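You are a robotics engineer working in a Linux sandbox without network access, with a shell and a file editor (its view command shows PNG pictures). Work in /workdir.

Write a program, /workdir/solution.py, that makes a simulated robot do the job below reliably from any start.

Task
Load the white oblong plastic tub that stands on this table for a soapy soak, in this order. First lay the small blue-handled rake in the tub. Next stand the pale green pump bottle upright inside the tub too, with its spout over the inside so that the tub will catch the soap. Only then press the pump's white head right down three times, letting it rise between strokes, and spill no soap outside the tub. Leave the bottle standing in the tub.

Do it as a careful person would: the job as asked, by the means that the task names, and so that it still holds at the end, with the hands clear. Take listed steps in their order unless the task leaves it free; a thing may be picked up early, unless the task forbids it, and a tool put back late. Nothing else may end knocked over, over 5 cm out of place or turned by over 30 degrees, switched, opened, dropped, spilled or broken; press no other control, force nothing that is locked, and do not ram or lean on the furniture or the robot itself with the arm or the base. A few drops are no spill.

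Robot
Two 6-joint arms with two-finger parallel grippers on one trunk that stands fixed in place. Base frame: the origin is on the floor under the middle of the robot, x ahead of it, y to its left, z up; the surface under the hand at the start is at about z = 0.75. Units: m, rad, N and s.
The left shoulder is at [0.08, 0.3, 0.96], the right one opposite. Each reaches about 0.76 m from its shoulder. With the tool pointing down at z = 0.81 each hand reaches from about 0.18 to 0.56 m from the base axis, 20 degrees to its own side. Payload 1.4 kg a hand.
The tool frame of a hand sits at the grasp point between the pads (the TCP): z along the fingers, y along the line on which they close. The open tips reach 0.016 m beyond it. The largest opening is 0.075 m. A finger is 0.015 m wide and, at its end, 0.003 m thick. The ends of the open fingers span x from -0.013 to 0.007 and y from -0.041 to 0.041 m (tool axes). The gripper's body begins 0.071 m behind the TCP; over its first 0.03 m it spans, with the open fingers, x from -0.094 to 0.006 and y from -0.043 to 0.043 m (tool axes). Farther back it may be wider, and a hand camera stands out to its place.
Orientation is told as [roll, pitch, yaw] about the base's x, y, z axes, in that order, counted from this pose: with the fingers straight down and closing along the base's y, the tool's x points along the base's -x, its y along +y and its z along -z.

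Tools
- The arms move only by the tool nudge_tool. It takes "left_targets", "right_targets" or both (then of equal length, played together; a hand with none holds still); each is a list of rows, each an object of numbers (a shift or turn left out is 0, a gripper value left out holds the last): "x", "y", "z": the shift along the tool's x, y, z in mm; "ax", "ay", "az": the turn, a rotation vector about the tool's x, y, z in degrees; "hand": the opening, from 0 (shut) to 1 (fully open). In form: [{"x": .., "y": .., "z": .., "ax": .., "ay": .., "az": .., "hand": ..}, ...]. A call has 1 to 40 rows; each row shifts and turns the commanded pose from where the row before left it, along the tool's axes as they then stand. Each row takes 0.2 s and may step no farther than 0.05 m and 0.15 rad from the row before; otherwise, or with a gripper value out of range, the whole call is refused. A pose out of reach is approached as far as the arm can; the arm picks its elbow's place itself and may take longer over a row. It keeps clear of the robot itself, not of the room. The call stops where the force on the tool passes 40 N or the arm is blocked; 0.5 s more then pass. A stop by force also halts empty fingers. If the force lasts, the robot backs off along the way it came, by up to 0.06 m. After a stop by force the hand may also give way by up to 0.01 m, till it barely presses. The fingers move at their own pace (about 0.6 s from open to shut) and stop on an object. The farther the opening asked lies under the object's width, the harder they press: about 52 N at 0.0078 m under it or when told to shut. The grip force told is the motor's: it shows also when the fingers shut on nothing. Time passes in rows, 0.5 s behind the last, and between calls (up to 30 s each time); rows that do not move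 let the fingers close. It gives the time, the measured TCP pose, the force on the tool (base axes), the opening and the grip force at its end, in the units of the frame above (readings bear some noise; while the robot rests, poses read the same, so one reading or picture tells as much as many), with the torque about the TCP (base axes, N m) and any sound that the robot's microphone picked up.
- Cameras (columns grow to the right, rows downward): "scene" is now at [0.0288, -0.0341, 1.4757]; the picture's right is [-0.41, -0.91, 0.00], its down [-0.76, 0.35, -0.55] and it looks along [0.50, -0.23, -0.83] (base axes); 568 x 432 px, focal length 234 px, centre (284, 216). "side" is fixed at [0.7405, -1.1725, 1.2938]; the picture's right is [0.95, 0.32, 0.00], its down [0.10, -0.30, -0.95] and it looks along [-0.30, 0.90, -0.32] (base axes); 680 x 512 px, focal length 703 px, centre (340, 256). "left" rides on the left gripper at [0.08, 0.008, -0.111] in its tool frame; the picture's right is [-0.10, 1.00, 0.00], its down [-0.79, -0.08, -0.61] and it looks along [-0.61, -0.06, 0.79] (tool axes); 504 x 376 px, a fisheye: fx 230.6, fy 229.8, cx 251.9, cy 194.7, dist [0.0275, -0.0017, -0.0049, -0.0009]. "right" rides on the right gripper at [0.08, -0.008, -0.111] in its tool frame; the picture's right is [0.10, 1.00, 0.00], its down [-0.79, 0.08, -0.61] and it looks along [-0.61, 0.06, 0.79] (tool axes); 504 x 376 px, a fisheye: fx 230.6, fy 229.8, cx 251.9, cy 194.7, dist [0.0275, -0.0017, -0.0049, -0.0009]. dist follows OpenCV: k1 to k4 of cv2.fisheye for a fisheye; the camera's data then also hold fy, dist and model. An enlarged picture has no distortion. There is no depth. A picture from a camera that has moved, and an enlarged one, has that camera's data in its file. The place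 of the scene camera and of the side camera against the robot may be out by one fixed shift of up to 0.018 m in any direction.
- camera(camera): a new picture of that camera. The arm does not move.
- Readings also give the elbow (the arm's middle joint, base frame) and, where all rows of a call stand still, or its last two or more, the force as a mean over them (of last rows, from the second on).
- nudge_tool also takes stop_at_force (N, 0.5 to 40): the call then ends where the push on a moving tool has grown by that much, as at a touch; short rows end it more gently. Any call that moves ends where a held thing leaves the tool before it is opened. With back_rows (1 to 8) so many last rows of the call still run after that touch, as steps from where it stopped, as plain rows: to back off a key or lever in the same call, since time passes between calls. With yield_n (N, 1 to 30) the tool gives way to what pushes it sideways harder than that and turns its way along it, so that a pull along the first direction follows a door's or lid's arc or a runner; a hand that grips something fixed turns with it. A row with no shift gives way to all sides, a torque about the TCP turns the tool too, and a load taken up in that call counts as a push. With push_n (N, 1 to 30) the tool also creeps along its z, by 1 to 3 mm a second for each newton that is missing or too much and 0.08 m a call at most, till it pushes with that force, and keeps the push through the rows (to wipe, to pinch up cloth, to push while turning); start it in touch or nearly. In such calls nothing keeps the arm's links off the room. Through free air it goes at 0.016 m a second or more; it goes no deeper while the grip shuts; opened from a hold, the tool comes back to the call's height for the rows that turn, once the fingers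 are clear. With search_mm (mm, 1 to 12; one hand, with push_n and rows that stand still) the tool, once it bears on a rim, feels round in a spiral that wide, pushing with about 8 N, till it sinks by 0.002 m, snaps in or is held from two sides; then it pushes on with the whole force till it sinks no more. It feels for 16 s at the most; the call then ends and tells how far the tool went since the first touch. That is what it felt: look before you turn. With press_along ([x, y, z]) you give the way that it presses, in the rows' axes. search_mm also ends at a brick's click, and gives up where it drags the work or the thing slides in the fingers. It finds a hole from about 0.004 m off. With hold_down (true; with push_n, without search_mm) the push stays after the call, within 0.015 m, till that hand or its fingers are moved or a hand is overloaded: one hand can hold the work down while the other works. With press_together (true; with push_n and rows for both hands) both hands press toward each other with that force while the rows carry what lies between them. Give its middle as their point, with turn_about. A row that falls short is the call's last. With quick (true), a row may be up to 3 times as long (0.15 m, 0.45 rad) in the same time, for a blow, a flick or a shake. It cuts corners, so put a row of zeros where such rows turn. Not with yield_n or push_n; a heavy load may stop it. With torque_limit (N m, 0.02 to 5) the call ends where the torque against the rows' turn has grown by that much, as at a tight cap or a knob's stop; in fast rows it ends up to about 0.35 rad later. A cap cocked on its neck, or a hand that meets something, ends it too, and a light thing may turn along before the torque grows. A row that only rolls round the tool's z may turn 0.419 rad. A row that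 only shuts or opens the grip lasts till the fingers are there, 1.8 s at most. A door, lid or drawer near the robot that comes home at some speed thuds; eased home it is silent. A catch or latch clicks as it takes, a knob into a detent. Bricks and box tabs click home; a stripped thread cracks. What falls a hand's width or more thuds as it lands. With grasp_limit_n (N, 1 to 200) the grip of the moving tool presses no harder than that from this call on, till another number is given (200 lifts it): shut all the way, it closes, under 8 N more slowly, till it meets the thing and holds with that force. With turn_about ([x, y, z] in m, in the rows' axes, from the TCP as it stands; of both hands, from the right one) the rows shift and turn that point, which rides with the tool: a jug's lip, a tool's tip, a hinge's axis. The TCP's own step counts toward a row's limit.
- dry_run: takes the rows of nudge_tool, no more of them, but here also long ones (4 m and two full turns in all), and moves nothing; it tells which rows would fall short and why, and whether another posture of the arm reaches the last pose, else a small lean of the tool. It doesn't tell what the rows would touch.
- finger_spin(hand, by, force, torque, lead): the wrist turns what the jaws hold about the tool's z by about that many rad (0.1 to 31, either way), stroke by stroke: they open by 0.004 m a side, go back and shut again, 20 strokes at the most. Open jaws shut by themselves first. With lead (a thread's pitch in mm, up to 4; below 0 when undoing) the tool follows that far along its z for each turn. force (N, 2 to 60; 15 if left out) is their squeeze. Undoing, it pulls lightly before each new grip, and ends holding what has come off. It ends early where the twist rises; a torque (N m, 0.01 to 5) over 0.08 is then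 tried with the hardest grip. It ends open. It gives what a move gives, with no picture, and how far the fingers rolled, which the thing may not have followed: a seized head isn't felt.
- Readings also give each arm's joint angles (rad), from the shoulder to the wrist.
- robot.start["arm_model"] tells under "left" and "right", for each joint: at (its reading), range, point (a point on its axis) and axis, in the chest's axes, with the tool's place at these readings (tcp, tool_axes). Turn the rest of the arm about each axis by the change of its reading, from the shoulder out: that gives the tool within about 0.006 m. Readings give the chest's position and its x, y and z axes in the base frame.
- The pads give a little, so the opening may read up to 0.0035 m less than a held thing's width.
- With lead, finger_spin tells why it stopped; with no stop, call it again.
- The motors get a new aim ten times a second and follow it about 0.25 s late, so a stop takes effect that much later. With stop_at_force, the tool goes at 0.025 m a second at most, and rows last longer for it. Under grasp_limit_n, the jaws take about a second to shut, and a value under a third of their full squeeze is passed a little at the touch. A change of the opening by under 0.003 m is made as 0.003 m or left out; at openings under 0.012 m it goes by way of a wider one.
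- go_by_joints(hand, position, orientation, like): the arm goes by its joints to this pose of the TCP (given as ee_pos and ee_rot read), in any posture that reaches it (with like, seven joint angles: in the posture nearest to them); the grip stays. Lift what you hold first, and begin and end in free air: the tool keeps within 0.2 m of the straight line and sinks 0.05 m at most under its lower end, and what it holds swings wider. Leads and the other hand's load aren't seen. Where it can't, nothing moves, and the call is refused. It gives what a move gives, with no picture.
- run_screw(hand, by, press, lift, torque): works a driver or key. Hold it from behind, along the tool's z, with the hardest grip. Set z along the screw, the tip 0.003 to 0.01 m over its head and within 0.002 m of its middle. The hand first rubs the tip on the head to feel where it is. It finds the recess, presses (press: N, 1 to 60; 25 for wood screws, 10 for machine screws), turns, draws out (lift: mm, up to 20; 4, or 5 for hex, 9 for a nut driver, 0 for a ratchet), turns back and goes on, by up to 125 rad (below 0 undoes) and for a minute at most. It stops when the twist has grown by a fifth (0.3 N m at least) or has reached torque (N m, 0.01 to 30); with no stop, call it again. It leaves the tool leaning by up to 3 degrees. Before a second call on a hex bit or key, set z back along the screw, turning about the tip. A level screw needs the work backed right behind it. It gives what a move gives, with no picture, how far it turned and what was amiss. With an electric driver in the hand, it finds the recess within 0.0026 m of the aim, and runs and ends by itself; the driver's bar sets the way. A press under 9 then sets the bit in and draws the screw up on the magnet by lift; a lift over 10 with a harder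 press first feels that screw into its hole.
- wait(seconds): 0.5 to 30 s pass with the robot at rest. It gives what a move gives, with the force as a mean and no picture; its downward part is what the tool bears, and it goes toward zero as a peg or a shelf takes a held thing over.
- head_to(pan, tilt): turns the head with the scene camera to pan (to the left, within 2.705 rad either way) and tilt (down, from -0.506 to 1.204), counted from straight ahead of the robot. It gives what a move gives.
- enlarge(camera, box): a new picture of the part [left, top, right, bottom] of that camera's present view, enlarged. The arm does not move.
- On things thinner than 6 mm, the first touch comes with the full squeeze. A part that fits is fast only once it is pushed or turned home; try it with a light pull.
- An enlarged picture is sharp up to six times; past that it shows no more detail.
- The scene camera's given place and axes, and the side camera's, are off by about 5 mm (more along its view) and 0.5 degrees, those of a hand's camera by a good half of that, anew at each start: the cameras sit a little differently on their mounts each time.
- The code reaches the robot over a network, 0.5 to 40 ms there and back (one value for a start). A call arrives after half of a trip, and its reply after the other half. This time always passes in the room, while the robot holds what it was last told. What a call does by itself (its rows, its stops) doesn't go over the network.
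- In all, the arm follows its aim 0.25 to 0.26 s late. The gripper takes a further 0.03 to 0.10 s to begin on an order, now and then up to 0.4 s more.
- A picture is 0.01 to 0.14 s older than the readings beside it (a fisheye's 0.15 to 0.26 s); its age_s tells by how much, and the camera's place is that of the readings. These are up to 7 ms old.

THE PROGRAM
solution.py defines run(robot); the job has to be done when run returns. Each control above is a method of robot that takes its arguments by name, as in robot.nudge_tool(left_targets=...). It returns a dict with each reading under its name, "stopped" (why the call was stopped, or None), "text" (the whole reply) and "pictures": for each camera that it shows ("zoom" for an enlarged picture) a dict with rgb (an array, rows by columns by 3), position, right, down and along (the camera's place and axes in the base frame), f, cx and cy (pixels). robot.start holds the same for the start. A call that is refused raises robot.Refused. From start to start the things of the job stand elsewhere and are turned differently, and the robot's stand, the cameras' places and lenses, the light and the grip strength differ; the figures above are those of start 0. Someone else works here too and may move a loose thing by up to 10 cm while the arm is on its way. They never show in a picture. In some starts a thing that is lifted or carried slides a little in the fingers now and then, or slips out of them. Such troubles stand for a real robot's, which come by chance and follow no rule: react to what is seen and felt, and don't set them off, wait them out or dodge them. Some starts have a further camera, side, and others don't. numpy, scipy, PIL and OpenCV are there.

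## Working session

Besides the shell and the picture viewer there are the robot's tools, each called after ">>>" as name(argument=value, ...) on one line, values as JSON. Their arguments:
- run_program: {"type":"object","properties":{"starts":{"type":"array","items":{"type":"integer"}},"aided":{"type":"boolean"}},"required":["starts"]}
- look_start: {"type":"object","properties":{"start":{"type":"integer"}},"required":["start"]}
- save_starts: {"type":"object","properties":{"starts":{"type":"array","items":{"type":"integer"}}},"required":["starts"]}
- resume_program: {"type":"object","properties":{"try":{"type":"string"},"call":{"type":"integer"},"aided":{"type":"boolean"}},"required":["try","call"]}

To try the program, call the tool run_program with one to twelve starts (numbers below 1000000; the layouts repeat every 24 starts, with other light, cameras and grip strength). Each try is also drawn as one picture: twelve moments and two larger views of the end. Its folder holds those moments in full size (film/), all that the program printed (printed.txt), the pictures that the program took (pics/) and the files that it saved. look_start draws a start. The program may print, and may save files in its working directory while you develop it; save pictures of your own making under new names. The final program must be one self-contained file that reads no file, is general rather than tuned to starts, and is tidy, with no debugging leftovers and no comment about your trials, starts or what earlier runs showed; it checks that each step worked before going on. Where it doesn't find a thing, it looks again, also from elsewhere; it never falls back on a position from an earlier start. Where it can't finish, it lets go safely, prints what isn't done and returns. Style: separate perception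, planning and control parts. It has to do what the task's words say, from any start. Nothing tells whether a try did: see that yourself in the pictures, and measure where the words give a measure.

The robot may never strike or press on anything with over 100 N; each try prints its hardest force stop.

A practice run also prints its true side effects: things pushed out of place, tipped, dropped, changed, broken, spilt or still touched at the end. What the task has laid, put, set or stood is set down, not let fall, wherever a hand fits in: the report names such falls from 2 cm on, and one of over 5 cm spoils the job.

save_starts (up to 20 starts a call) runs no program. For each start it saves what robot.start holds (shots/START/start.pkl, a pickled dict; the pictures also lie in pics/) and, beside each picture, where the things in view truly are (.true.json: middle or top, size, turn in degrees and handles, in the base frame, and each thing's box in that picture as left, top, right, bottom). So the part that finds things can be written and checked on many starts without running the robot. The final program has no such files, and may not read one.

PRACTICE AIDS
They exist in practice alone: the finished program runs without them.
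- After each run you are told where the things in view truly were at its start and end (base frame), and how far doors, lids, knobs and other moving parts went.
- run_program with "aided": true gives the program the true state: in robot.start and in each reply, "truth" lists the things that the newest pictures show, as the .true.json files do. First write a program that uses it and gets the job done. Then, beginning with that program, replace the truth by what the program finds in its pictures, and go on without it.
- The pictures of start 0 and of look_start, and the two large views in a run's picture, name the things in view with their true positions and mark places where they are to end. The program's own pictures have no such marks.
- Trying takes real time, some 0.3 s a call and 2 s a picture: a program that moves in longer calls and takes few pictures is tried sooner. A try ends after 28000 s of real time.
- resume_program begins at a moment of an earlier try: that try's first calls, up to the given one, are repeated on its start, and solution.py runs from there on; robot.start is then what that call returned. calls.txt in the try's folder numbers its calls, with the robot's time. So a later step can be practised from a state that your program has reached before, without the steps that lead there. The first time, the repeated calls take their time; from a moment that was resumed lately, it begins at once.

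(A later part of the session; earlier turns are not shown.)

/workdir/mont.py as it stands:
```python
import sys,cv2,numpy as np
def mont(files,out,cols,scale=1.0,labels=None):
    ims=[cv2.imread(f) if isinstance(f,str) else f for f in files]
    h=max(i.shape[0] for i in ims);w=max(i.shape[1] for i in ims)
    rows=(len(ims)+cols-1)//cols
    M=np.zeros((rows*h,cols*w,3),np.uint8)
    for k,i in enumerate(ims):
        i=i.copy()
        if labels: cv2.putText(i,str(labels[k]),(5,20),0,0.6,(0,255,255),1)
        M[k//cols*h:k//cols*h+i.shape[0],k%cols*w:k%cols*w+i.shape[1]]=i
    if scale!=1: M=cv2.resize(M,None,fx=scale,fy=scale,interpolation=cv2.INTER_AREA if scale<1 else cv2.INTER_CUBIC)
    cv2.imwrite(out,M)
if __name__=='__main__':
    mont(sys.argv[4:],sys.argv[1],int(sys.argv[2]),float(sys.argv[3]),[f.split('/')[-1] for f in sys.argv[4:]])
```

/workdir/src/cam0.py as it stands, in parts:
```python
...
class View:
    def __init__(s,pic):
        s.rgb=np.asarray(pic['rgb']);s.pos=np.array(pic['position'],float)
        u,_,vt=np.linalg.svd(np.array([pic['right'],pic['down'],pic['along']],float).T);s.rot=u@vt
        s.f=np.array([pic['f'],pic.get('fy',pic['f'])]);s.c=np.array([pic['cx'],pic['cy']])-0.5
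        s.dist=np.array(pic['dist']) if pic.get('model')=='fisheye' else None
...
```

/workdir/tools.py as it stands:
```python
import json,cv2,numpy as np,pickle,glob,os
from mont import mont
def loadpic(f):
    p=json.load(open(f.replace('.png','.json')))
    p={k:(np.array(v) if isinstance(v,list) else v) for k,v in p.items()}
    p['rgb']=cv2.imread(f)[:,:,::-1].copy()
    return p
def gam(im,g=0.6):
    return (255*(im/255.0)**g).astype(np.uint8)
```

View /workdir/v/a.png

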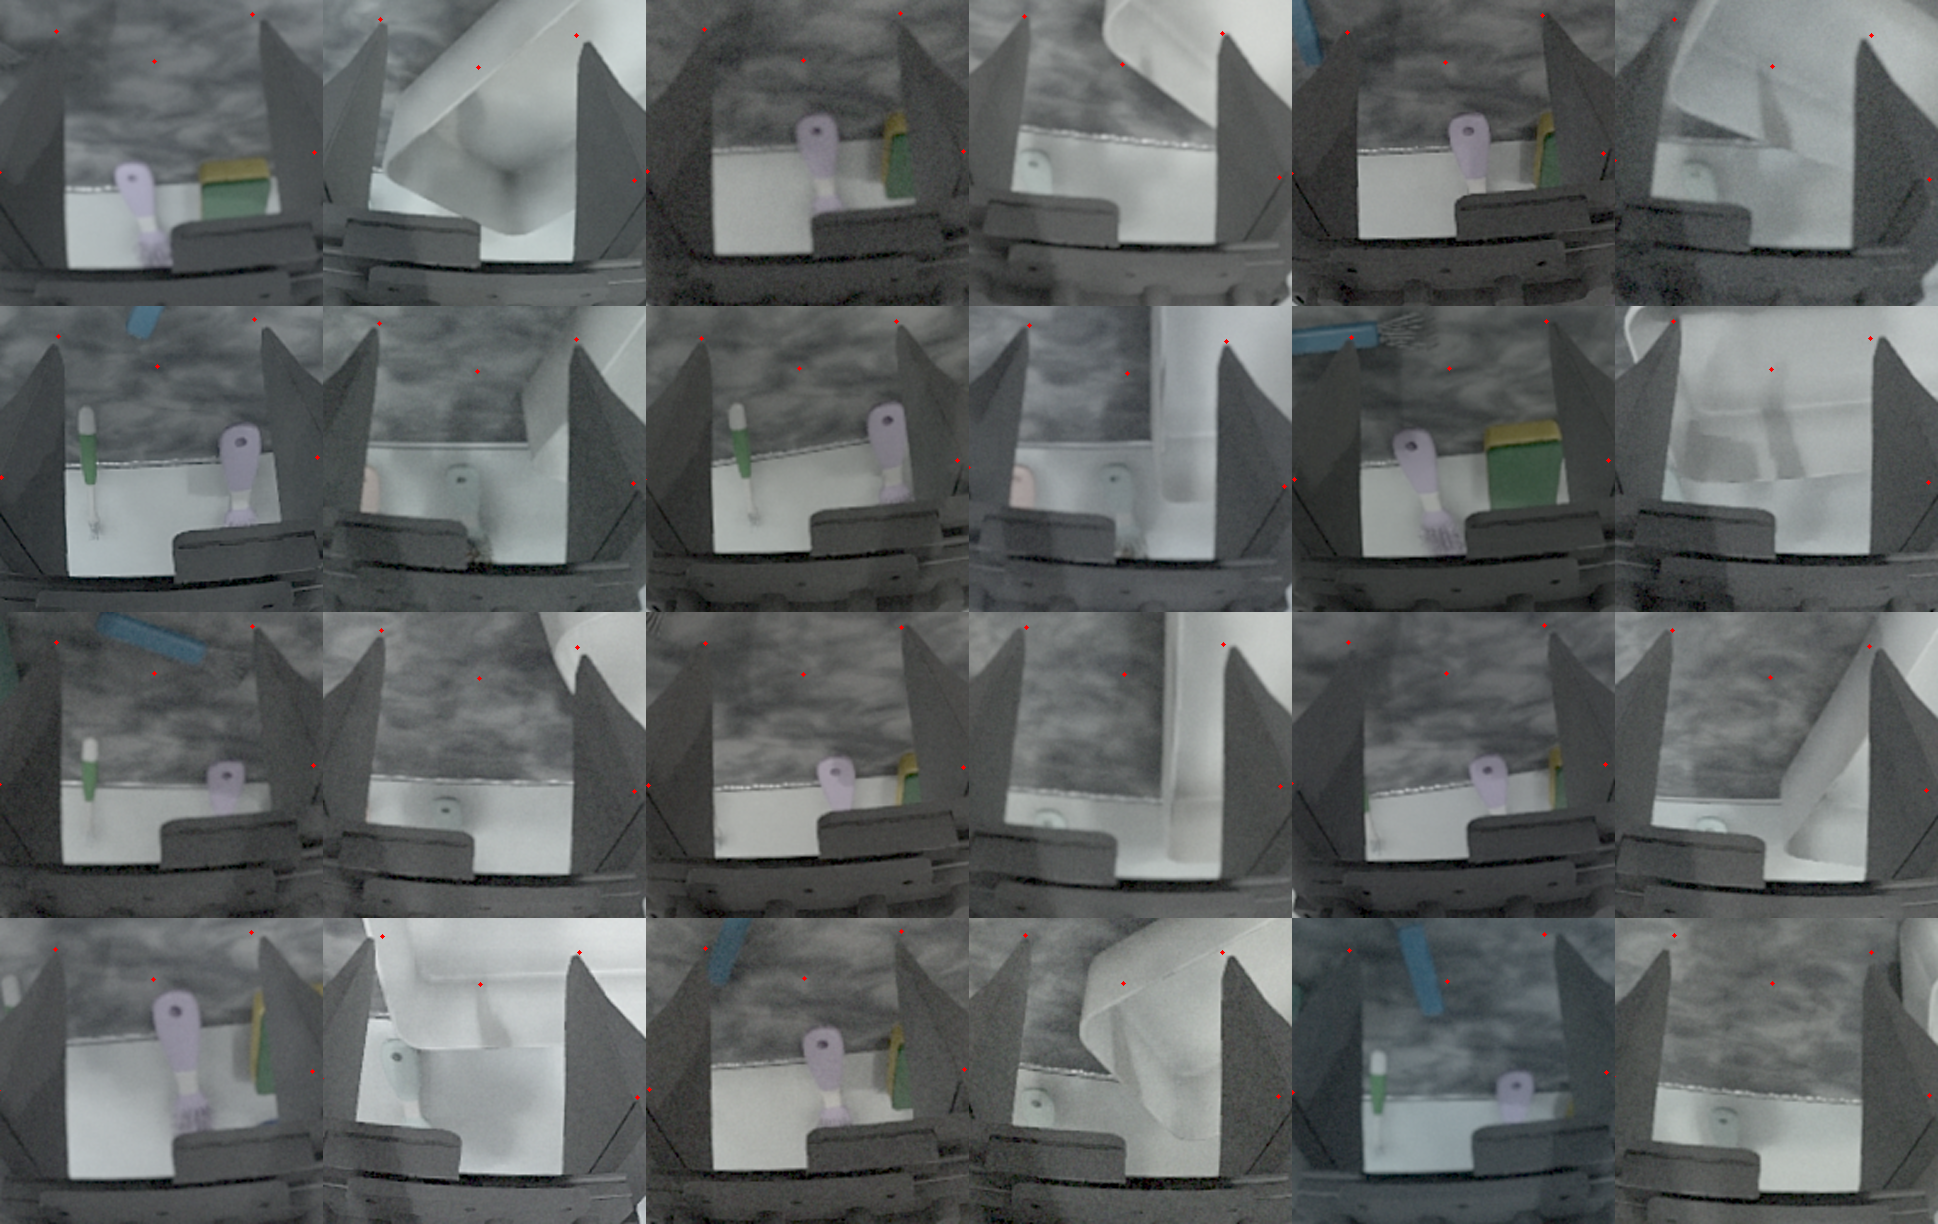

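```bash
cd /workdir; cat > src/a_geometry.py <<'E'
"""Lay the rake in the tub, stand the pump bottle in it, and pump soap three times.

The head camera maps the marbled table top and finds the things on it. Each hand camera
locates itself in that map by the marbling, which removes the errors of the arm's readings.
"""
import copy
from dataclasses import dataclass

import cv2
import numpy as np
from scipy.spatial.transform import Rotation

SIDES = ("left", "right")
TABLE_Z = 0.75
UP = np.array([0.0, 0.0, 1.0])


# ======================================================================================
# Geometry
# ======================================================================================

def unit(v):
    return v / np.maximum(np.linalg.norm(v, axis=-1, keepdims=True), 1e-12)


def wrap(angle):
    return (angle + np.pi) % (2 * np.pi) - np.pi


def turn(vector):
    """Rotation matrices of rotation vectors."""
    vector = np.array(vector, float)
    return Rotation.from_rotvec(vector.reshape(-1, 3)).as_matrix().reshape(vector.shape + (3,))


def turn_vector(rot):
    return Rotation.from_matrix(rot).as_rotvec()


def yaw_turn(angle):
    return turn(np.multiply.outer(angle, UP))


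class Pose:
    """A rigid placement, or an array of them."""

    def __init__(self, pos=(0.0, 0.0, 0.0), rot=np.eye(3)):
        pos, rot = np.asarray(pos, float), np.asarray(rot, float)
        shape = np.broadcast_shapes(pos.shape[:-1], rot.shape[:-2])
        self.pos = np.broadcast_to(pos, shape + (3,))
        self.rot = np.broadcast_to(rot, shape + (3, 3))

    @staticmethod
    def level(x, y, z, yaw):
        return Pose(np.stack(np.broadcast_arrays(x, y, z), -1), yaw_turn(yaw))

    def __matmul__(self, other):
        return Pose(self.pos + (self.rot @ other.pos[..., None])[..., 0], self.rot @ other.rot)

    def __getitem__(self, index):
        return Pose(self.pos[index], self.rot[index])

    def __len__(self):
        return len(self.pos)

    def inverse(self):
        back = np.swapaxes(self.rot, -1, -2)
        return Pose(-(back @ self.pos[..., None])[..., 0], back)

    def place(self, points):
        """Local points (n, 3) in the outer frame."""
        return points @ np.swapaxes(self.rot, -1, -2) + self.pos[..., None, :]

    def local(self, points):
        return (points - self.pos[..., None, :]) @ self.rot

    def shifted(self, by):
        return Pose(self.pos + by, self.rot)

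    def towards(self, other, share):
        """The poses at these shares of the straight way to another pose."""
        share = np.asarray(share, float)[..., None]
        swing = turn_vector(self.rot.T @ other.rot)
        return Pose(self.pos + share * (other.pos - self.pos), self.rot @ turn(share * swing))

    def distance(self, other):
        return np.linalg.norm(self.pos - other.pos, axis=-1)

    def angle(self, other):
        trace = np.einsum("...ij,...ij->...", self.rot, other.rot)
        return np.arccos(np.clip((trace - 1) / 2, -1, 1))

    @property
    def yaw(self):
        return np.arctan2(self.rot[..., 1, 0], self.rot[..., 0, 0])

    @property
    def tilt(self):
        return np.arccos(np.clip(self.rot[..., 2, 2], -1, 1))


FINGERS_DOWN = np.diag([-1.0, 1.0, -1.0])


def tool_turn(heading, lean):
    """The tool pointing down, its camera side away from heading, the tips leaning to heading."""
    return yaw_turn(heading) @ turn(np.multiply.outer(lean, [0.0, -1.0, 0.0])) @ FINGERS_DOWN


def grid(*axes):
    """All combinations of the axes' values, as one flat array for each axis."""
    return [a.ravel() for a in np.meshgrid(*axes, indexing="ij")]


def box_distance(points, half, radius=0.0):
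    """Signed distance to a centred box with rounded edges, in two or three dimensions."""
    beyond = np.abs(points) - (np.asarray(half) - radius)
    return np.linalg.norm(np.maximum(beyond, 0), axis=-1) + np.minimum(beyond.max(-1), 0) - radius


def rod_distance(points, a, b, radius):
    a, b = np.asarray(a), np.asarray(b)
    share = np.clip((points - a) @ (b - a) / np.sum((b - a) ** 2), 0, 1)
    return np.linalg.norm(points - a - share[..., None] * (b - a), axis=-1) - radius


def upright_distance(flat_distance, z, low, high):
    """Signed distance to a flat shape that is drawn out from low to high."""
    beyond = np.stack([flat_distance, np.maximum(low - z, z - high)], -1)
    return np.linalg.norm(np.maximum(beyond, 0), axis=-1) + np.minimum(beyond.max(-1), 0)


def rounded_outline(half, radius, spacing):
    """Evenly spaced points of a rounded rectangle, with their outward normals."""
    angle = np.repeat(np.arange(4), 9) * np.pi / 2 + np.tile(np.linspace(0, np.pi / 2, 9), 4)
    corner = np.repeat([[1, 1], [-1, 1], [-1, -1], [1, -1]], 9, 0) * (np.asarray(half) - radius)
    ring = corner + radius * np.stack([np.cos(angle), np.sin(angle)], -1)
    points, along = resample(ring, spacing)
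    return points, np.stack([along[:, 1], -along[:, 0]], -1)


def resample(ring, spacing, measured=None):
    """Evenly spaced points of a closed polygon, with its direction at each."""
    measured = ring if measured is None else measured
    steps = np.linalg.norm(np.roll(measured, -1, 0) - measured, axis=1)
    ends = np.cumsum(steps)
    at = np.arange(spacing / 2, ends[-1], spacing)
    index = np.searchsorted(ends, at)
    edge = (np.roll(ring, -1, 0) - ring)[index]
    share = 1 - (ends[index] - at) / steps[index]
    return ring[index] + share[:, None] * edge, unit(edge)


def rounded_box(half, radius, centre, edge_radius=None):
    """Surface points of a box with rounded upright edges and rounded top and bottom edges."""
    edge_radius = radius if edge_radius is None else edge_radius
    sx, sy, sz, around, over = grid([-1, 1], [-1, 1], [-1, 1], np.linspace(0, np.pi / 2, 6),
                                    np.linspace(0, np.pi / 2, 5))
    out = radius - edge_radius * (1 - np.cos(over))
    return np.stack([sx * (half[0] - radius + out * np.cos(around)),
                     sy * (half[1] - radius + out * np.sin(around)),
                     sz * (half[2] - edge_radius * (1 - np.sin(over)))], -1) + centre


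def rings(*radius_and_z):
    angle = np.linspace(0, 2 * np.pi, 28, endpoint=False)
    return np.concatenate([np.stack([r * np.cos(angle), r * np.sin(angle), np.full(28, z)], -1)
                           for r, z in radius_and_z])


# ======================================================================================
# Shapes, each in a frame of its own that has its origin on the surface it rests on
# ======================================================================================

class Tub:
    """x runs along the tub."""
    HALF = np.array([0.135, 0.075])
    CORNER = 0.018
    WALL = 0.0026
    HEIGHT = 0.075
    FLOOR = 0.003
    FLOOR_HALF = np.array([0.127, 0.067])

    @classmethod
    def inside(cls, points):
        """How far points lie within the rim, seen from above."""
        return -box_distance(points[..., :2], cls.HALF - cls.WALL, cls.CORNER - cls.WALL)

    @classmethod
    def distance(cls, points):
        """Distance to the walls."""
        flat = np.abs(cls.inside(points) + cls.WALL / 2) - cls.WALL
        return upright_distance(flat, points[..., 2], 0.0, cls.HEIGHT)


class Bottle:
    """x runs along the spout."""
    HALF = np.array([0.0275, 0.0375, 0.052])
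    CORNER = 0.012
    EDGE = 0.008
    NECK = 0.016
    COLLAR_TOP = 0.127
    HEAD_BOTTOM = 0.155
    TOP = 0.171
    STROKE = 0.013
    SPOUT = np.array([[0.0, 0.0, 0.162], [0.068, 0.0, 0.158]])
    SPOUT_RADIUS = 0.004
    NOZZLE = np.array([0.068, 0.0, 0.144])

    BODY = rounded_box(HALF, CORNER, HALF[2] * UP, EDGE)
    COLLAR = rings((NECK, 2 * HALF[2]), (NECK, COLLAR_TOP))
    HEAD = rings((NECK - 0.0005, HEAD_BOTTOM), (NECK, TOP - 0.005), (0.0125, TOP))

    @classmethod
    def body_distance(cls, points):
        return box_distance(points - cls.HALF[2] * UP, cls.HALF, cls.EDGE)

    @classmethod
    def spout_distance(cls, points):
        return np.minimum(rod_distance(points, *cls.SPOUT, cls.SPOUT_RADIUS),
                          rod_distance(points, cls.SPOUT[1], cls.NOZZLE, cls.SPOUT_RADIUS))

    @classmethod
    def neck_distance(cls, points):
        out, z = np.linalg.norm(points[..., :2], axis=-1), points[..., 2]
        return np.minimum.reduce([
            upright_distance(out - cls.NECK, z, cls.HALF[2], cls.COLLAR_TOP),
            upright_distance(out - 0.005, z, cls.HALF[2], cls.TOP),
            upright_distance(out - cls.NECK, z, cls.HEAD_BOTTOM, cls.TOP)])

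    @classmethod
    def distance(cls, points):
        return np.minimum.reduce([cls.body_distance(points), cls.neck_distance(points),
                                  cls.spout_distance(points)])


class Rake:
    """The origin is under the middle of the handle; x runs to the tines."""
    HALF = np.array([0.041, 0.0095, 0.0065])
    EDGE = 0.003
    TINES_END = 0.081
    TINES_HALF_WIDTH = 0.019

    BODY = rounded_box(HALF, EDGE, HALF[2] * UP)

    @classmethod
    def half_width(cls, x):
        return np.interp(x, [cls.HALF[0], cls.TINES_END], [cls.HALF[1], cls.TINES_HALF_WIDTH])

    @classmethod
    def distance(cls, points):
        x, y, z = np.moveaxis(points, -1, 0)
        across = np.abs(y) - cls.half_width(x)
        flat = upright_distance(across, x, -cls.HALF[0], cls.TINES_END)
        return upright_distance(flat, z, 0.0, 2 * cls.HALF[2])


class Hand:
    """In the tool frame. A finger is a plate; its profile is given in x and z."""
    OPENING = 0.075
    TIP = 0.016
    PALM = -0.052
    BLADE = np.array([[0.007, 0.016], [-0.006, 0.016], [-0.049, -0.025], [-0.049, PALM],
                      [0.007, PALM]])
    TAIL = np.array([[-0.049, -0.025], [-0.093, -0.040], [-0.093, PALM], [-0.049, PALM]])
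    CAMERA = np.array([0.087, 0.0, -0.120])
    WRIST = np.array([-0.044, 0.0, -0.1663])

    @classmethod
    def finger(cls, profile, sign, gap):
        """Points on both faces of a finger, at these places of its profile."""
        x, z = profile.T
        thickness = np.interp(z, [-0.043, -0.010, cls.TIP], [0.022, 0.008, 0.003])
        return np.concatenate([np.stack([x, sign * (gap / 2 + t), z], -1)
                               for t in (0 * thickness, thickness)])

    @classmethod
    def palm(cls, gap, xs=(-0.094, 0.006), shares=(-1, 1)):
        half = max(0.043, gap / 2 + 0.022)
        return np.stack(grid(xs, half * np.array(shares), [cls.PALM, -0.075]), -1)
E
cat > src/b_perception.py <<'E'


# ======================================================================================
# Perception
# ======================================================================================

class View:
    """A white-balanced picture and its camera, pinhole or fisheye."""

    def __init__(self, picture):
        u, _, vt = np.linalg.svd(np.array([picture[k] for k in ("right", "down", "along")]).T)
        self.pose = Pose(picture["position"], u @ vt)
        self.focal = np.array([picture["f"], picture.get("fy", picture["f"])])
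        self.centre = np.array([picture["cx"], picture["cy"]]) - 0.5
        self.fisheye = np.array(picture["dist"]) if picture.get("model") == "fisheye" else None
        rgb = cv2.GaussianBlur(np.asarray(picture["rgb"], np.float32), (0, 0), 0.8) + 1
        lit = rgb.mean(2) > 25
        if lit.any():
            rgb /= np.median((rgb / rgb[..., 1:2])[lit], 0)
        self.rgb, self.grey = rgb, rgb.mean(2)
        self.usable = np.ones(self.grey.shape, np.float32)
        if self.fisheye is not None:
            rows, columns = np.indices(self.grey.shape)
            out = np.hypot(columns - self.centre[0], rows - self.centre[1]) / self.focal[0]
            self.usable[out > 1.06] = 0

    def seen_from(self, pose):
        view = copy.copy(self)
        view.pose = pose
        return view

    def _distorted(self, angle):
        return angle * np.polyval([*self.fisheye[::-1], 1.0], angle ** 2)

    def project(self, points):
        local = (points - self.pose.pos) @ self.pose.rot
        if self.fisheye is None:
            return local[..., :2] / np.maximum(local[..., 2:], 1e-6) * self.focal + self.centre
        out = np.maximum(np.linalg.norm(local[..., :2], axis=-1), 1e-9)
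        angle = np.minimum(np.arctan2(out, local[..., 2]), 1.45)
        return local[..., :2] * (self._distorted(angle) / out)[..., None] * self.focal + self.centre

    def rays(self, pixels):
        flat = (np.asarray(pixels, float) - self.centre) / self.focal
        out = np.maximum(np.linalg.norm(flat, axis=-1, keepdims=True), 1e-9)
        if self.fisheye is None:
            angle = np.arctan(out)
        else:
            angle = out
            for _ in range(5):
                angle = angle * out / self._distorted(angle)
        return np.concatenate([flat / out * np.sin(angle), np.cos(angle)], -1) @ self.pose.rot.T

    def on_level(self, pixels, z):
        """Where the rays through these pixels meet the height z."""
        rays = self.rays(pixels)
        return self.pose.pos + rays * (z - self.pose.pos[2]) / np.minimum(rays[..., 2:], -1e-3)

    def pixel_size(self, point):
        return np.linalg.norm(point - self.pose.pos, axis=-1) / self.focal[0]

    def sample(self, points, *images):
        """The images' values at a two-dimensional array of points, and where they are usable."""
        pixels = np.clip(self.project(points), -9, 9999).astype(np.float32)
        values = [cv2.remap(image, pixels[..., 0], pixels[..., 1], cv2.INTER_LINEAR)
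                  for image in (*images, self.usable)]
        return *values[:-1], values[-1] > 0.99

    def hide(self, corners, margin):
        """Marks what lies behind a convex body as unusable."""
        share = np.linspace(0, 1, 5)[:, None, None, None]
        points = (share * corners[:, None] + (1 - share) * corners).reshape(-1, 3)
        hull = cv2.convexHull(np.round(self.project(points)).astype(np.int32))
        cv2.fillConvexPoly(self.usable, hull, 0)
        cv2.polylines(self.usable, [hull], True, 0, 2 * margin)

    def hide_hand(self, tool, gap):
        for sign in (-1, 1):
            for profile in (Hand.BLADE, Hand.TAIL):
                self.hide(tool.place(Hand.finger(profile, sign, gap)), 6)
        self.hide(tool.place(Hand.palm(gap) - 0.004 * UP), 3)
        self.hide(tool.place(rings((0.04, -0.07), (0.04, -0.16)) + [-0.044, 0, 0]), 3)


def solve_twist(jacobian, misses, scale, pull, sigma):
    """Robust least squares for a shift and a turn, which priors (pull, sigma) hold back."""
    free = np.flatnonzero(sigma)
    twist = np.zeros(6)
    prior = np.diag(1 / np.square(sigma[free]))
    for width in scale * np.array([4.0, 2.0, 1.5, 1.0, 1.0]):
        weight = 1 / (1 + np.square((misses - jacobian @ twist) / width))
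        weighted = jacobian[:, free].T * weight / (3 * scale) ** 2
        twist[free] = np.linalg.solve(weighted @ jacobian[:, free] + prior,
                                      weighted @ misses + prior @ pull[free])
    return twist


def twisted(pose, twist):
    return Pose(pose.pos + twist[:3], turn(twist[3:]) @ pose.rot)


def twist_between(start, end):
    return np.concatenate([end.pos - start.pos, turn_vector(end.rot @ start.rot.T)])


def peak_offset(before, at, after):
    return np.clip(0.5 * (before - after) / np.minimum(before - 2 * at + after, -1e-9), -0.5, 0.5)


class TableMap:
    """The table top's marbling, seen from above, in which a hand camera can locate itself."""
    CELL = 0.0015
    PATCH = 12

    def __init__(self, views):
        xs, ys = np.arange(0.15, 0.68, self.CELL), np.arange(-0.62, 0.62, self.CELL)
        self.points = np.stack(np.broadcast_arrays(xs[:, None], ys, TABLE_Z), -1)
        self.grey = np.zeros(self.points.shape[:2], np.float32)
        self.marbling = np.zeros_like(self.grey)
        self.tint = np.ones_like(self.grey)
        for view in views:
            grey, marbling, seen = self._from_above(view)
            inner = cv2.erode(seen.astype(np.uint8), np.ones((9, 9))) > 0
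            tint, _ = view.sample(self.points, np.ptp(view.rgb, axis=2) / view.grey)
            self.grey[inner], self.marbling[inner] = grey[inner], marbling[inner]
            self.tint[inner] = tint[inner]

    def _from_above(self, view):
        grey, seen = view.sample(self.points, view.grey)
        weight = seen.astype(np.float32)
        log = np.log(grey + 5) * weight

        def smooth(sigma):
            return (cv2.GaussianBlur(log, (0, 0), sigma)
                    / (cv2.GaussianBlur(weight, (0, 0), sigma) + 1e-3))

        return grey, (smooth(0.9) - smooth(6.0)) * weight, seen

    def _matches(self, view, search):
        """Pairs of table points: where the view puts a patch, and where the map has it."""
        _, marbling, seen = self._from_above(view)
        half, reach = self.PATCH, self.PATCH + int(search / self.CELL)
        seen &= view.pixel_size(self.points) * view.focal[0] < 0.5
        whole = cv2.erode(seen.astype(np.uint8), np.ones((2 * half + 1,) * 2), borderValue=0)
        pairs = []
        for i, j in np.argwhere(whole[::11, ::11]) * 11:
            patch = marbling[i - half:i + half + 1, j - half:j + half + 1]
            if np.abs(patch).max() > 0.45 or patch.std() < 0.022:
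                continue
            top, left = max(0, i - reach), max(0, j - reach)
            likeness = cv2.matchTemplate(self.marbling[top:i + reach + 1, left:j + reach + 1],
                                         patch, cv2.TM_CCOEFF_NORMED)
            a, b = np.unravel_index(likeness.argmax(), likeness.shape)
            if likeness[a, b] > 0.65 and 0 < a < len(likeness) - 1 and 0 < b < len(likeness.T) - 1:
                shift = [top + half + a - i + peak_offset(*likeness[a - 1:a + 2, b]),
                         left + half + b - j + peak_offset(*likeness[a, b - 1:b + 2]), 0]
                pairs.append([self.points[i, j], self.points[i, j] + self.CELL * np.array(shift)])
        return np.reshape(pairs, (-1, 2, 3))

    def locate(self, view, doubt):
        """The camera's true pose, or None. doubt is how far the view's pose may be out."""
        guess, sigma = view.pose, np.repeat([doubt, 0.03], 3)
        for search in (doubt + 0.025, 0.012, 0.005):
            pairs = self._matches(view, search)
            if len(pairs) < 12:
                return None
            pixels, points = view.project(pairs[:, 0]), pairs[:, 1]
            if search > 0.02:
                view = view.seen_from(view.pose.shifted(commonest(points - pairs[:, 0], 0.008)))
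            for scale in (3.0, 1.0, 0.5) if search > 0.02 else (0.5,):
                now = view.project(points)
                jacobian = np.stack([(view.seen_from(twisted(view.pose, 1e-5 * step))
                                      .project(points) - now).ravel() / 1e-5
                                     for step in np.eye(6)], 1)
                twist = solve_twist(jacobian, (pixels - now).ravel(), scale,
                                    twist_between(view.pose, guess), sigma)
                view = view.seen_from(twisted(view.pose, twist))
        agree = np.linalg.norm(view.project(points) - pixels, axis=1) < 1.0
        self.debug = (agree.sum(), len(agree))  #DBG
        if agree.sum() < max(16, 0.5 * len(agree)) or view.pose.angle(guess) > 0.2:
            return None
        return view.pose


def commonest(values, width):
    near = np.linalg.norm(values[:, None] - values, axis=-1) < width
    return values[near[near.sum(1).argmax()]].mean(0)


def silhouette(view, points, spacing):
    """Points on the outline of a convex body, and their outward normals across the rays."""
    axis = unit(points.mean(0) - view.pose.pos)
    first = unit(np.cross(axis, view.pose.rot[:, 1]))
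    rays = points - view.pose.pos
    flat = rays @ np.stack([first, np.cross(axis, first)], 1) / (rays @ axis)[:, None]
    flat *= np.mean(rays @ axis)
    hull = cv2.convexHull((1000 * flat).astype(np.float32), returnPoints=False)[:, 0]
    outline, along = resample(points[hull], spacing, flat[hull])
    normals = unit(np.cross(outline - view.pose.pos, along))
    return outline, normals * np.sign(np.sum(normals * (outline - points.mean(0)), 1))[:, None]


def ray_clearance(view, points, pose, distance, reach):
    """The least distance to a body on the rays through the points, within reach towards the eye."""
    steps = np.linspace(0.02, 1, 50)[:, None, None] * reach
    return distance(pose.local(points + steps * unit(view.pose.pos - points))).min(0)


def cross_sections(view, points, normals, reach, *images):
    """The images along the normals, in half-pixel steps."""
    step = view.pixel_size(points.mean(0)) / 2
    count = int(reach / step) + 7
    offsets = step * np.arange(-count, count + 1)
    *values, usable = view.sample(points[:, None] + offsets[:, None] * normals[:, None], *images)
    return offsets, usable, *values


def best_edges(offsets, strength, reach):
    """In each row the offset of the strongest near edge, and whether there is one."""
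    peaks = (strength >= np.roll(strength, 1, 1)) & (strength >= np.roll(strength, -1, 1))
    score = peaks * strength * np.maximum(1 - 0.6 * np.square(offsets / reach), 0)
    score[:, :6] = score[:, -6:] = 0
    rows, best = np.arange(len(score)), np.clip(score.argmax(1), 1, len(offsets) - 2)
    fine = peak_offset(*(strength[rows, best + k] for k in (-1, 0, 1)))
    return offsets[best] + fine * (offsets[1] - offsets[0]), score[rows, best] > 0, best


def across(values, by):
    """Each sample's inner neighbour and outer neighbour."""
    return np.roll(values, by, 1), np.roll(values, -by, 1)


@dataclass
class Edges:
    """Outline points of a thing and how far along their normals the picture shows them."""
    points: np.ndarray
    normals: np.ndarray
    offsets: np.ndarray
    found: np.ndarray
    pixel: np.ndarray

    @property
    def matched(self):
        return self.found & (np.abs(self.offsets) < np.maximum(1.5 * self.pixel, 0.0012))


@dataclass
class Colour:
    """A hue, as the ranges of log(green / red) and log(blue / green)."""
    green_red: tuple
    blue_green: tuple
    channel: int

    def mask(self, view):
        red, green, blue = np.moveaxis(np.log(cv2.GaussianBlur(view.rgb, (0, 0), 0.8) + 1), 2, 0)
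        return ((green - red > self.green_red[0]) & (green - red < self.green_red[1])
                & (blue - green > self.blue_green[0]) & (blue - green < self.blue_green[1])
                & (view.grey > 12) & (view.usable > 0))

    def blobs(self, view):
        """The pixels of each patch of this colour, the largest first."""
        mask = cv2.morphologyEx(self.mask(view).astype(np.uint8), cv2.MORPH_OPEN, np.ones((3, 3)))
        _, labels, stats, _ = cv2.connectedComponentsWithStats(mask)
        order = np.argsort(-stats[1:, cv2.CC_STAT_AREA])[:6] + 1
        return [np.argwhere(labels == k)[:, ::-1] for k in order]

    def edges(self, view, points, normals, reach):
        """Where this colour ends along the normals."""
        chroma = view.rgb[..., self.channel] - view.rgb[..., 0]
        offsets, usable, chroma, grey = cross_sections(view, points, normals, reach, chroma,
                                                       view.grey)
        inner, outer = across(chroma / np.maximum(grey, 8), 5)
        ends = (inner > 0.6 * self.green_red[0] + 0.03) & (outer < 0.6 * inner)
        ends &= np.logical_and(*across(usable, 4))
        fall = np.subtract(*across(chroma, 2))
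        offset, found, best = best_edges(offsets, np.maximum(fall, 0), reach)
        masked, masked_found, _ = best_edges(offsets, np.maximum(fall, 0) * ends, reach)
        plain = found & ends[np.arange(len(best)), best]
        seen = usable[:, len(offsets) // 2]
        return Edges(points[seen], normals[seen], np.where(plain, offset, masked)[seen],
                     (plain | masked_found)[seen], view.pixel_size(points[seen]))


PALE_GREEN = Colour((0.15, 0.48), (-0.21, 0.02), 1)
BLUE = Colour((0.26, 0.80), (0.11, 0.37), 2)
NO_EDGES = Edges(np.zeros((0, 3)), np.zeros((0, 3)), np.zeros(0), np.zeros(0, bool), np.zeros(0))


def clear_of_tub(view, points, tub):
    if tub is None:
        return np.ones(len(points), bool)
    return ray_clearance(view, points, tub, Tub.distance, 0.15) > 0.001


def rake_edges(view, pose, reach, tub=None):
    points, normals = silhouette(view, pose.place(Rake.BODY), 0.002)
    keep = clear_of_tub(view, points, tub)
    return BLUE.edges(view, points[keep], normals[keep], reach) if keep.any() else NO_EDGES


def bottle_edges(view, pose, reach, tub=None):
    """The green body's outline, against the room and against the white collar and head."""
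    points, normals = silhouette(view, pose.place(Bottle.BODY), 0.003)

    def pump_distance(local):
        return np.minimum(Bottle.neck_distance(local), Bottle.spout_distance(local))

    keep = ray_clearance(view, points, pose, pump_distance, 0.15) > 0.002
    parts = [(points[keep & clear_of_tub(view, points, tub)],
              normals[keep & clear_of_tub(view, points, tub)])]
    for part in (Bottle.COLLAR, Bottle.HEAD):
        points, normals = silhouette(view, pose.place(part), 0.002)
        beside = points + 0.003 * normals
        keep = ray_clearance(view, beside, pose, Bottle.body_distance, -0.15) < -0.001
        for way in (-0.1, 0.1):
            keep &= ray_clearance(view, beside, pose, pump_distance, way) > 0.001
        parts.append((points[keep], -normals[keep]))
    return PALE_GREEN.edges(view, *(np.concatenate(p) for p in zip(*parts)), reach)


def tub_edges(view, pose, reach, tub=None):
    """The rim is a bright line: grey falls off outside of it and inside of it."""
    flat, outward = rounded_outline(Tub.HALF - Tub.WALL / 2, Tub.CORNER - Tub.WALL / 2, 0.005)
    points = pose.place(np.column_stack([flat, np.full(len(flat), Tub.HEIGHT)]))
    outward = np.column_stack([outward, np.zeros(len(flat))]) @ pose.rot.T
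    normals = unit(np.cross(points - view.pose.pos, np.cross(pose.rot[:, 2], outward)))
    slant = np.sum(normals * outward, 1)
    normals *= np.sign(slant)[:, None]
    offsets, usable, grey = cross_sections(view, points, normals, reach, view.grey)
    fall = np.subtract(*across(grey, 2))
    rows = np.arange(len(points))
    bright = np.maximum(*across(grey, 3))
    clear = np.logical_and(*across(usable, 4)) & (np.abs(fall) > 0.025 * bright + 1)
    clear &= bright > 0.45 * np.percentile(view.grey, 95)
    offset, found, best = best_edges(offsets, np.sqrt(np.abs(fall)) * clear, reach)
    pixel = view.pixel_size(points)
    offset -= np.sign(fall[rows, best]) * np.maximum(Tub.WALL / 2 * np.abs(slant), 0.6 * pixel)
    seen = usable[:, len(offsets) // 2]
    return Edges(points[seen], normals[seen], offset[seen], found[seen], pixel[seen])


RESTING = np.array([0.03, 0.03, 0.0, 0.0, 0.0, 0.5])
LOOSE = np.array([0.03, 0.03, 0.03, 0.4, 0.4, 0.5])


@dataclass
class Fit:
    pose: Pose
    edges: Edges

    @property
    def share(self):
        """How much of the outline that should show does show."""
        return self.edges.matched.sum() / max(len(self.edges.points), 25)


def fit_outline(edges_of, views, guess, sigma=RESTING, tub=None,
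                reaches=(0.012, 0.008, 0.005, 0.003)):
    """Moves a thing's model till its outline lies on the edges in the views."""
    def gather(pose, reach):
        parts = [edges_of(view, pose, reach, tub) for view in views]
        return Edges(*(np.concatenate(f) for f in zip(*(vars(p).values() for p in parts))))

    pose = guess
    for reach in reaches:
        edges = gather(pose, reach)
        jacobian = np.hstack([edges.normals, np.cross(edges.points - pose.pos, edges.normals)])
        pixel = np.maximum(edges.pixel, 0.0005)
        twist = solve_twist((jacobian / pixel[:, None])[edges.found],
                            (edges.offsets / pixel)[edges.found], max(0.6, 200 * reach),
                            twist_between(pose, guess), sigma)
        pose = twisted(pose, twist)
    return Fit(pose, gather(pose, reaches[-1]))


def on_table(point):
    return 0.15 < point[0] < 0.75 and abs(point[1]) < 0.62


def floor_under(point, tub):
    """The height of the table, or of the tub's floor."""
    if tub is not None and Tub.inside(tub.local(point[None]))[0] > 0:
        return tub.pos[2] + Tub.FLOOR
    return TABLE_Z


def blob_area(view, blob, z):
    middle = view.on_level(blob.mean(0), z)
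    return middle, len(blob) * view.pixel_size(middle) ** 2


def best_fit(fits, least):
    fits = [fit for fit in fits if fit.share >= least]
    return max(fits, key=lambda fit: fit.share, default=None)


def find_rake(view, tub=None):
    """The blue handle, wherever it lies flat. Which end has the tines is left open."""
    fits = []
    for blob in BLUE.blobs(view):
        middle, area = blob_area(view, blob, TABLE_Z + Rake.HALF[2])
        if on_table(middle) and 2e-4 < area < 5e-3:
            flat = view.on_level(blob, TABLE_Z + Rake.HALF[2])[:, :2]
            long_axis = np.linalg.eigh(np.cov(flat.T))[1][:, 1]
            guess = Pose.level(*flat.mean(0), floor_under(middle, tub),
                               np.arctan2(long_axis[1], long_axis[0]))
            fits.append(fit_outline(rake_edges, [view], guess, tub=tub))
    return best_fit(fits, 0.5)


def find_bottle(view, tub=None):
    """The bottle, wherever it stands. Which broad side has the spout is left open."""
    fits = []
    for blob in PALE_GREEN.blobs(view):
        middle, area = blob_area(view, blob, TABLE_Z + Bottle.HALF[2])
        if on_table(middle) and 1e-3 < area < 3e-2:
            for yaw in np.arange(4) * np.pi / 4:
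                guess = Pose.level(*middle[:2], floor_under(middle, tub), yaw)
                fits.append(fit_outline(bottle_edges, [view], guess, tub=tub,
                                        reaches=(0.025, 0.015, 0.01, 0.006, 0.004, 0.003)))
    return best_fit(fits, 0.5)


def find_tub(views):
    """The tub: the place and turn at which a bright area has an edge along all four sides."""
    cell, size, middle = 0.003, 360, np.array([0.45, 0.0])
    half = np.round(Tub.HALF / cell).astype(int)
    along, aside = (np.indices((size, size)) - size // 2) * cell
    local = np.stack([along, aside, np.zeros_like(along)], -1)
    greys = [cv2.GaussianBlur(view.grey, (0, 0), 0.7) for view in views]
    places = []
    for yaw in np.radians(np.arange(0, 180, 3)):
        frame = Pose.level(*middle, TABLE_Z + Tub.HEIGHT, yaw)
        edge, bright = np.zeros((2, size, size), np.float32), np.zeros((size, size), np.float32)
        for view, grey in zip(views, greys):
            grey, seen = view.sample(frame.place(local), grey)
            seen = cv2.erode(seen.astype(np.uint8), np.ones((5, 5))) > 0
            slopes = np.abs(np.gradient(np.log(grey + 5)))
            edge = np.maximum(edge, seen * np.clip((slopes - slopes[::-1]) / 0.035, 0, 1))
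            bright = np.maximum(bright, seen * np.clip(grey / white_level(view) * 4 - 1.6, 0, 1))
        ends = cv2.blur(cv2.dilate(edge[0], np.ones((3, 1))), (2 * half[1] - 10, 1))
        flanks = cv2.blur(cv2.dilate(edge[1], np.ones((1, 3))), (1, 2 * half[0] - 10))
        sides = [np.roll(ends, k * half[0], 0) for k in (-1, 1)]
        sides += [np.roll(flanks, k * half[1], 1) for k in (-1, 1)]
        score = np.prod(np.add(sides, 0.15), 0) * cv2.blur(bright, tuple(2 * half[::-1])) ** 3
        at = np.unravel_index(score.argmax(), score.shape)
        places.append((score[at], Pose.level(*frame.place(local[at])[0, :2], TABLE_Z, yaw)))
    places.sort(key=lambda place: -place[0])
    return best_fit([fit_outline(tub_edges, views, guess, RESTING + [0, 0, 0.02, 0, 0, 0])
                     for _, guess in places[:4] if on_table(guess.pos)], 0.45)


def white_level(view):
    return np.percentile(view.grey, 95)


def half_turned(pose):
    return pose @ Pose(rot=yaw_turn(np.pi))


def with_tines(view, pose):
    """The rake's pose with x to the end at which the picture shows thin wires."""
    x, share = np.meshgrid(np.linspace(Rake.HALF[0] + 0.006, Rake.TINES_END - 0.004, 24),
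                           np.linspace(-1, 1, 40), indexing="ij")
    fan = np.stack([x, share * Rake.half_width(x), np.full_like(x, 0.009)], -1)
    log = np.log(view.grey + 5)
    fine = log - cv2.GaussianBlur(log, (0, 0), 1.6)

    def wires(candidate):
        values, _ = view.sample(candidate.place(fan), fine)
        return np.median(cv2.blur(values, (1, 5)).std(1))

    return max(pose, half_turned(pose), key=wires)


def with_spout(view, pose):
    """The bottle's pose with x to the side on which the picture shows the spout's two edges."""
    def spout(candidate):
        a, b = candidate.place(Bottle.SPOUT)
        points = a + np.linspace(0.35, 0.95, 16)[:, None] * (b - a)
        normals = unit(np.cross(points - view.pose.pos, b - a))
        offsets, _, grey = cross_sections(view, points, normals, 0.008, np.log(view.grey + 5))
        slope = np.abs(np.median(np.subtract(*across(grey, 2)), 0))
        return sum(np.sqrt(slope[np.abs(offsets - k * Bottle.SPOUT_RADIUS) < 0.0025].max())
                   for k in (-1, 1))

    return max(pose, half_turned(pose), key=spout)


def same_way_round(pose, known):
    """The pose or its half turn, whichever is nearer to the known one."""
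    return min(pose, half_turned(pose), key=known.angle)
E
cat > dev.py <<'E'
import glob,os
for f in sorted(glob.glob('/workdir/src/[a-e]_*.py')): exec(compile(open(f).read(),f,'exec'))
from tools import *
def draw(view,fits,scale=2,box=None,g=0.7):
    im=cv2.resize(gam(np.clip(view.rgb,0,255)[:,:,::-1]*(0.6+0.4*view.usable[...,None]),g),None,fx=scale,fy=scale,interpolation=cv2.INTER_CUBIC)
    allp=[]
    for f in fits:
        if f is None: continue
        e=f.edges
        for u,m,fo in zip((view.project(e.points)+0.5)*scale-0.5,e.matched,e.found):
            cv2.circle(im,(int(round(u[0])),int(round(u[1]))),1,(0,255,0) if m else((0,200,255) if fo else (0,0,255)),-1);allp.append(u)
    if box=='auto' and allp:
        a=np.array(allp);l,t=np.maximum(a.min(0)-50,0).astype(int);r,b=(a.max(0)+50).astype(int);im=im[t:b,l:r]
    return im
def tr(truth,name):
    t=[x for x in truth if x['name']==name and 'centre' in x]
    if not t: return None
    t=t[0];yaw=np.radians(t['yaw'])
    if 'bottle' in name: return Pose.level(*t['centre'][:2],t['foot_top_z'][0],yaw-np.pi/2)
    if 'rake' in name: return Pose.level(*t['centre'][:2],t['foot_top_z'][0],yaw)@Pose([-0.02,0,0])
    return Pose.level(*t['centre'][:2],t['foot_top_z'][0],yaw)
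RK,TB,BT='brush-cleaning rake','soaking tub','refill pump bottle'
def ps(p): return 'None' if p is None else f"({p.pos[0]:.4f},{p.pos[1]:.4f},{p.pos[2]:.4f} y{np.degrees(p.yaw):.1f} t{np.degrees(p.tilt):.1f})"
E
cat > t1.py <<'E'
from dev import *
import time
ims=[]
for st in (1,5,8):
    L=pickle.load(open(f'runs/005_start{st}/log.pkl','rb'));D={l['tag']:l for l in L}
    V={k:View(D[k]['pic']) for k in('mapL','mapR','bottle','rake','tub','full')};T=D['full']['truth']
    t=time.time();f=find_tub([V['mapL'],V['mapR']]);print('tub',ps(f.pose),f.share,time.time()-t)
    f=fit_outline(tub_edges,[V['tub']],f.pose,RESTING+[0,0,0.02,0,0,0]);print('   ',ps(f.pose),f.share,ps(tr(T,TB)));ims.append(draw(V['tub'],[f],1))
    dz=f.pose.pos[2]-0.75
    V={k:v.seen_from(v.pose.shifted(-dz*UP)) for k,v in V.items()}
    t=time.time();f=find_bottle(V['bottle']);print('bot',ps(with_spout(V['bottle'],f.pose)),f.share,ps(tr(T,BT)),time.time()-t);ims.append(draw(V['bottle'],[f],1))
    t=time.time();f=find_rake(V['rake']);print('rak',ps(with_tines(V['rake'],f.pose)),f.share,ps(tr(T,RK)),time.time()-t);ims.append(draw(V['rake'],[f],1))
mont(ims,'v/a.png',3)
E
python3 t1.py
```

```text
tub (0.4342,-0.1505,0.7378 y56.3 t0.0) 0.9739583333333334 1.849635124206543
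    (0.4343,-0.1507,0.7373 y56.4 t0.0) 0.975 (0.4420,-0.1650,0.7500 y-124.0 t0.0)
bot (0.4819,0.0728,0.7500 y82.6 t0.0) 0.9016393442622951 (0.4890,0.0570,0.7500 y83.0 t0.0) 0.3013734817504883
rak (0.3368,0.2236,0.7500 y-21.4 t0.0) 0.5510204081632653 (0.3477,0.2081,0.7500 y-24.0 t0.0) 0.019880294799804688
tub (0.4582,-0.2296,0.7482 y94.8 t0.0) 0.9789473684210527 1.5039947032928467
    (0.4584,-0.2298,0.7480 y94.8 t0.0) 0.99375 (0.4640,-0.2380,0.7500 y-84.0 t0.0)
bot (0.4282,0.0640,0.7500 y-22.9 t0.0) 0.7966101694915254 (0.4280,0.0540,0.7500 y-22.0 t0.0) 0.2530698776245117Traceback (most recent call last):
  File "/workdir/t1.py", line 12, in <module>
    t=time.time();f=find_rake(V['rake']);print('rak',ps(with_tines(V['rake'],f.pose)),f.share,ps(tr(T,RK)),time.time()-t);ims.append(draw(V['rake'],[f],1))
                                                                             ^^^^^^
AttributeError: 'NoneType' object has no attribute 'pose'
```

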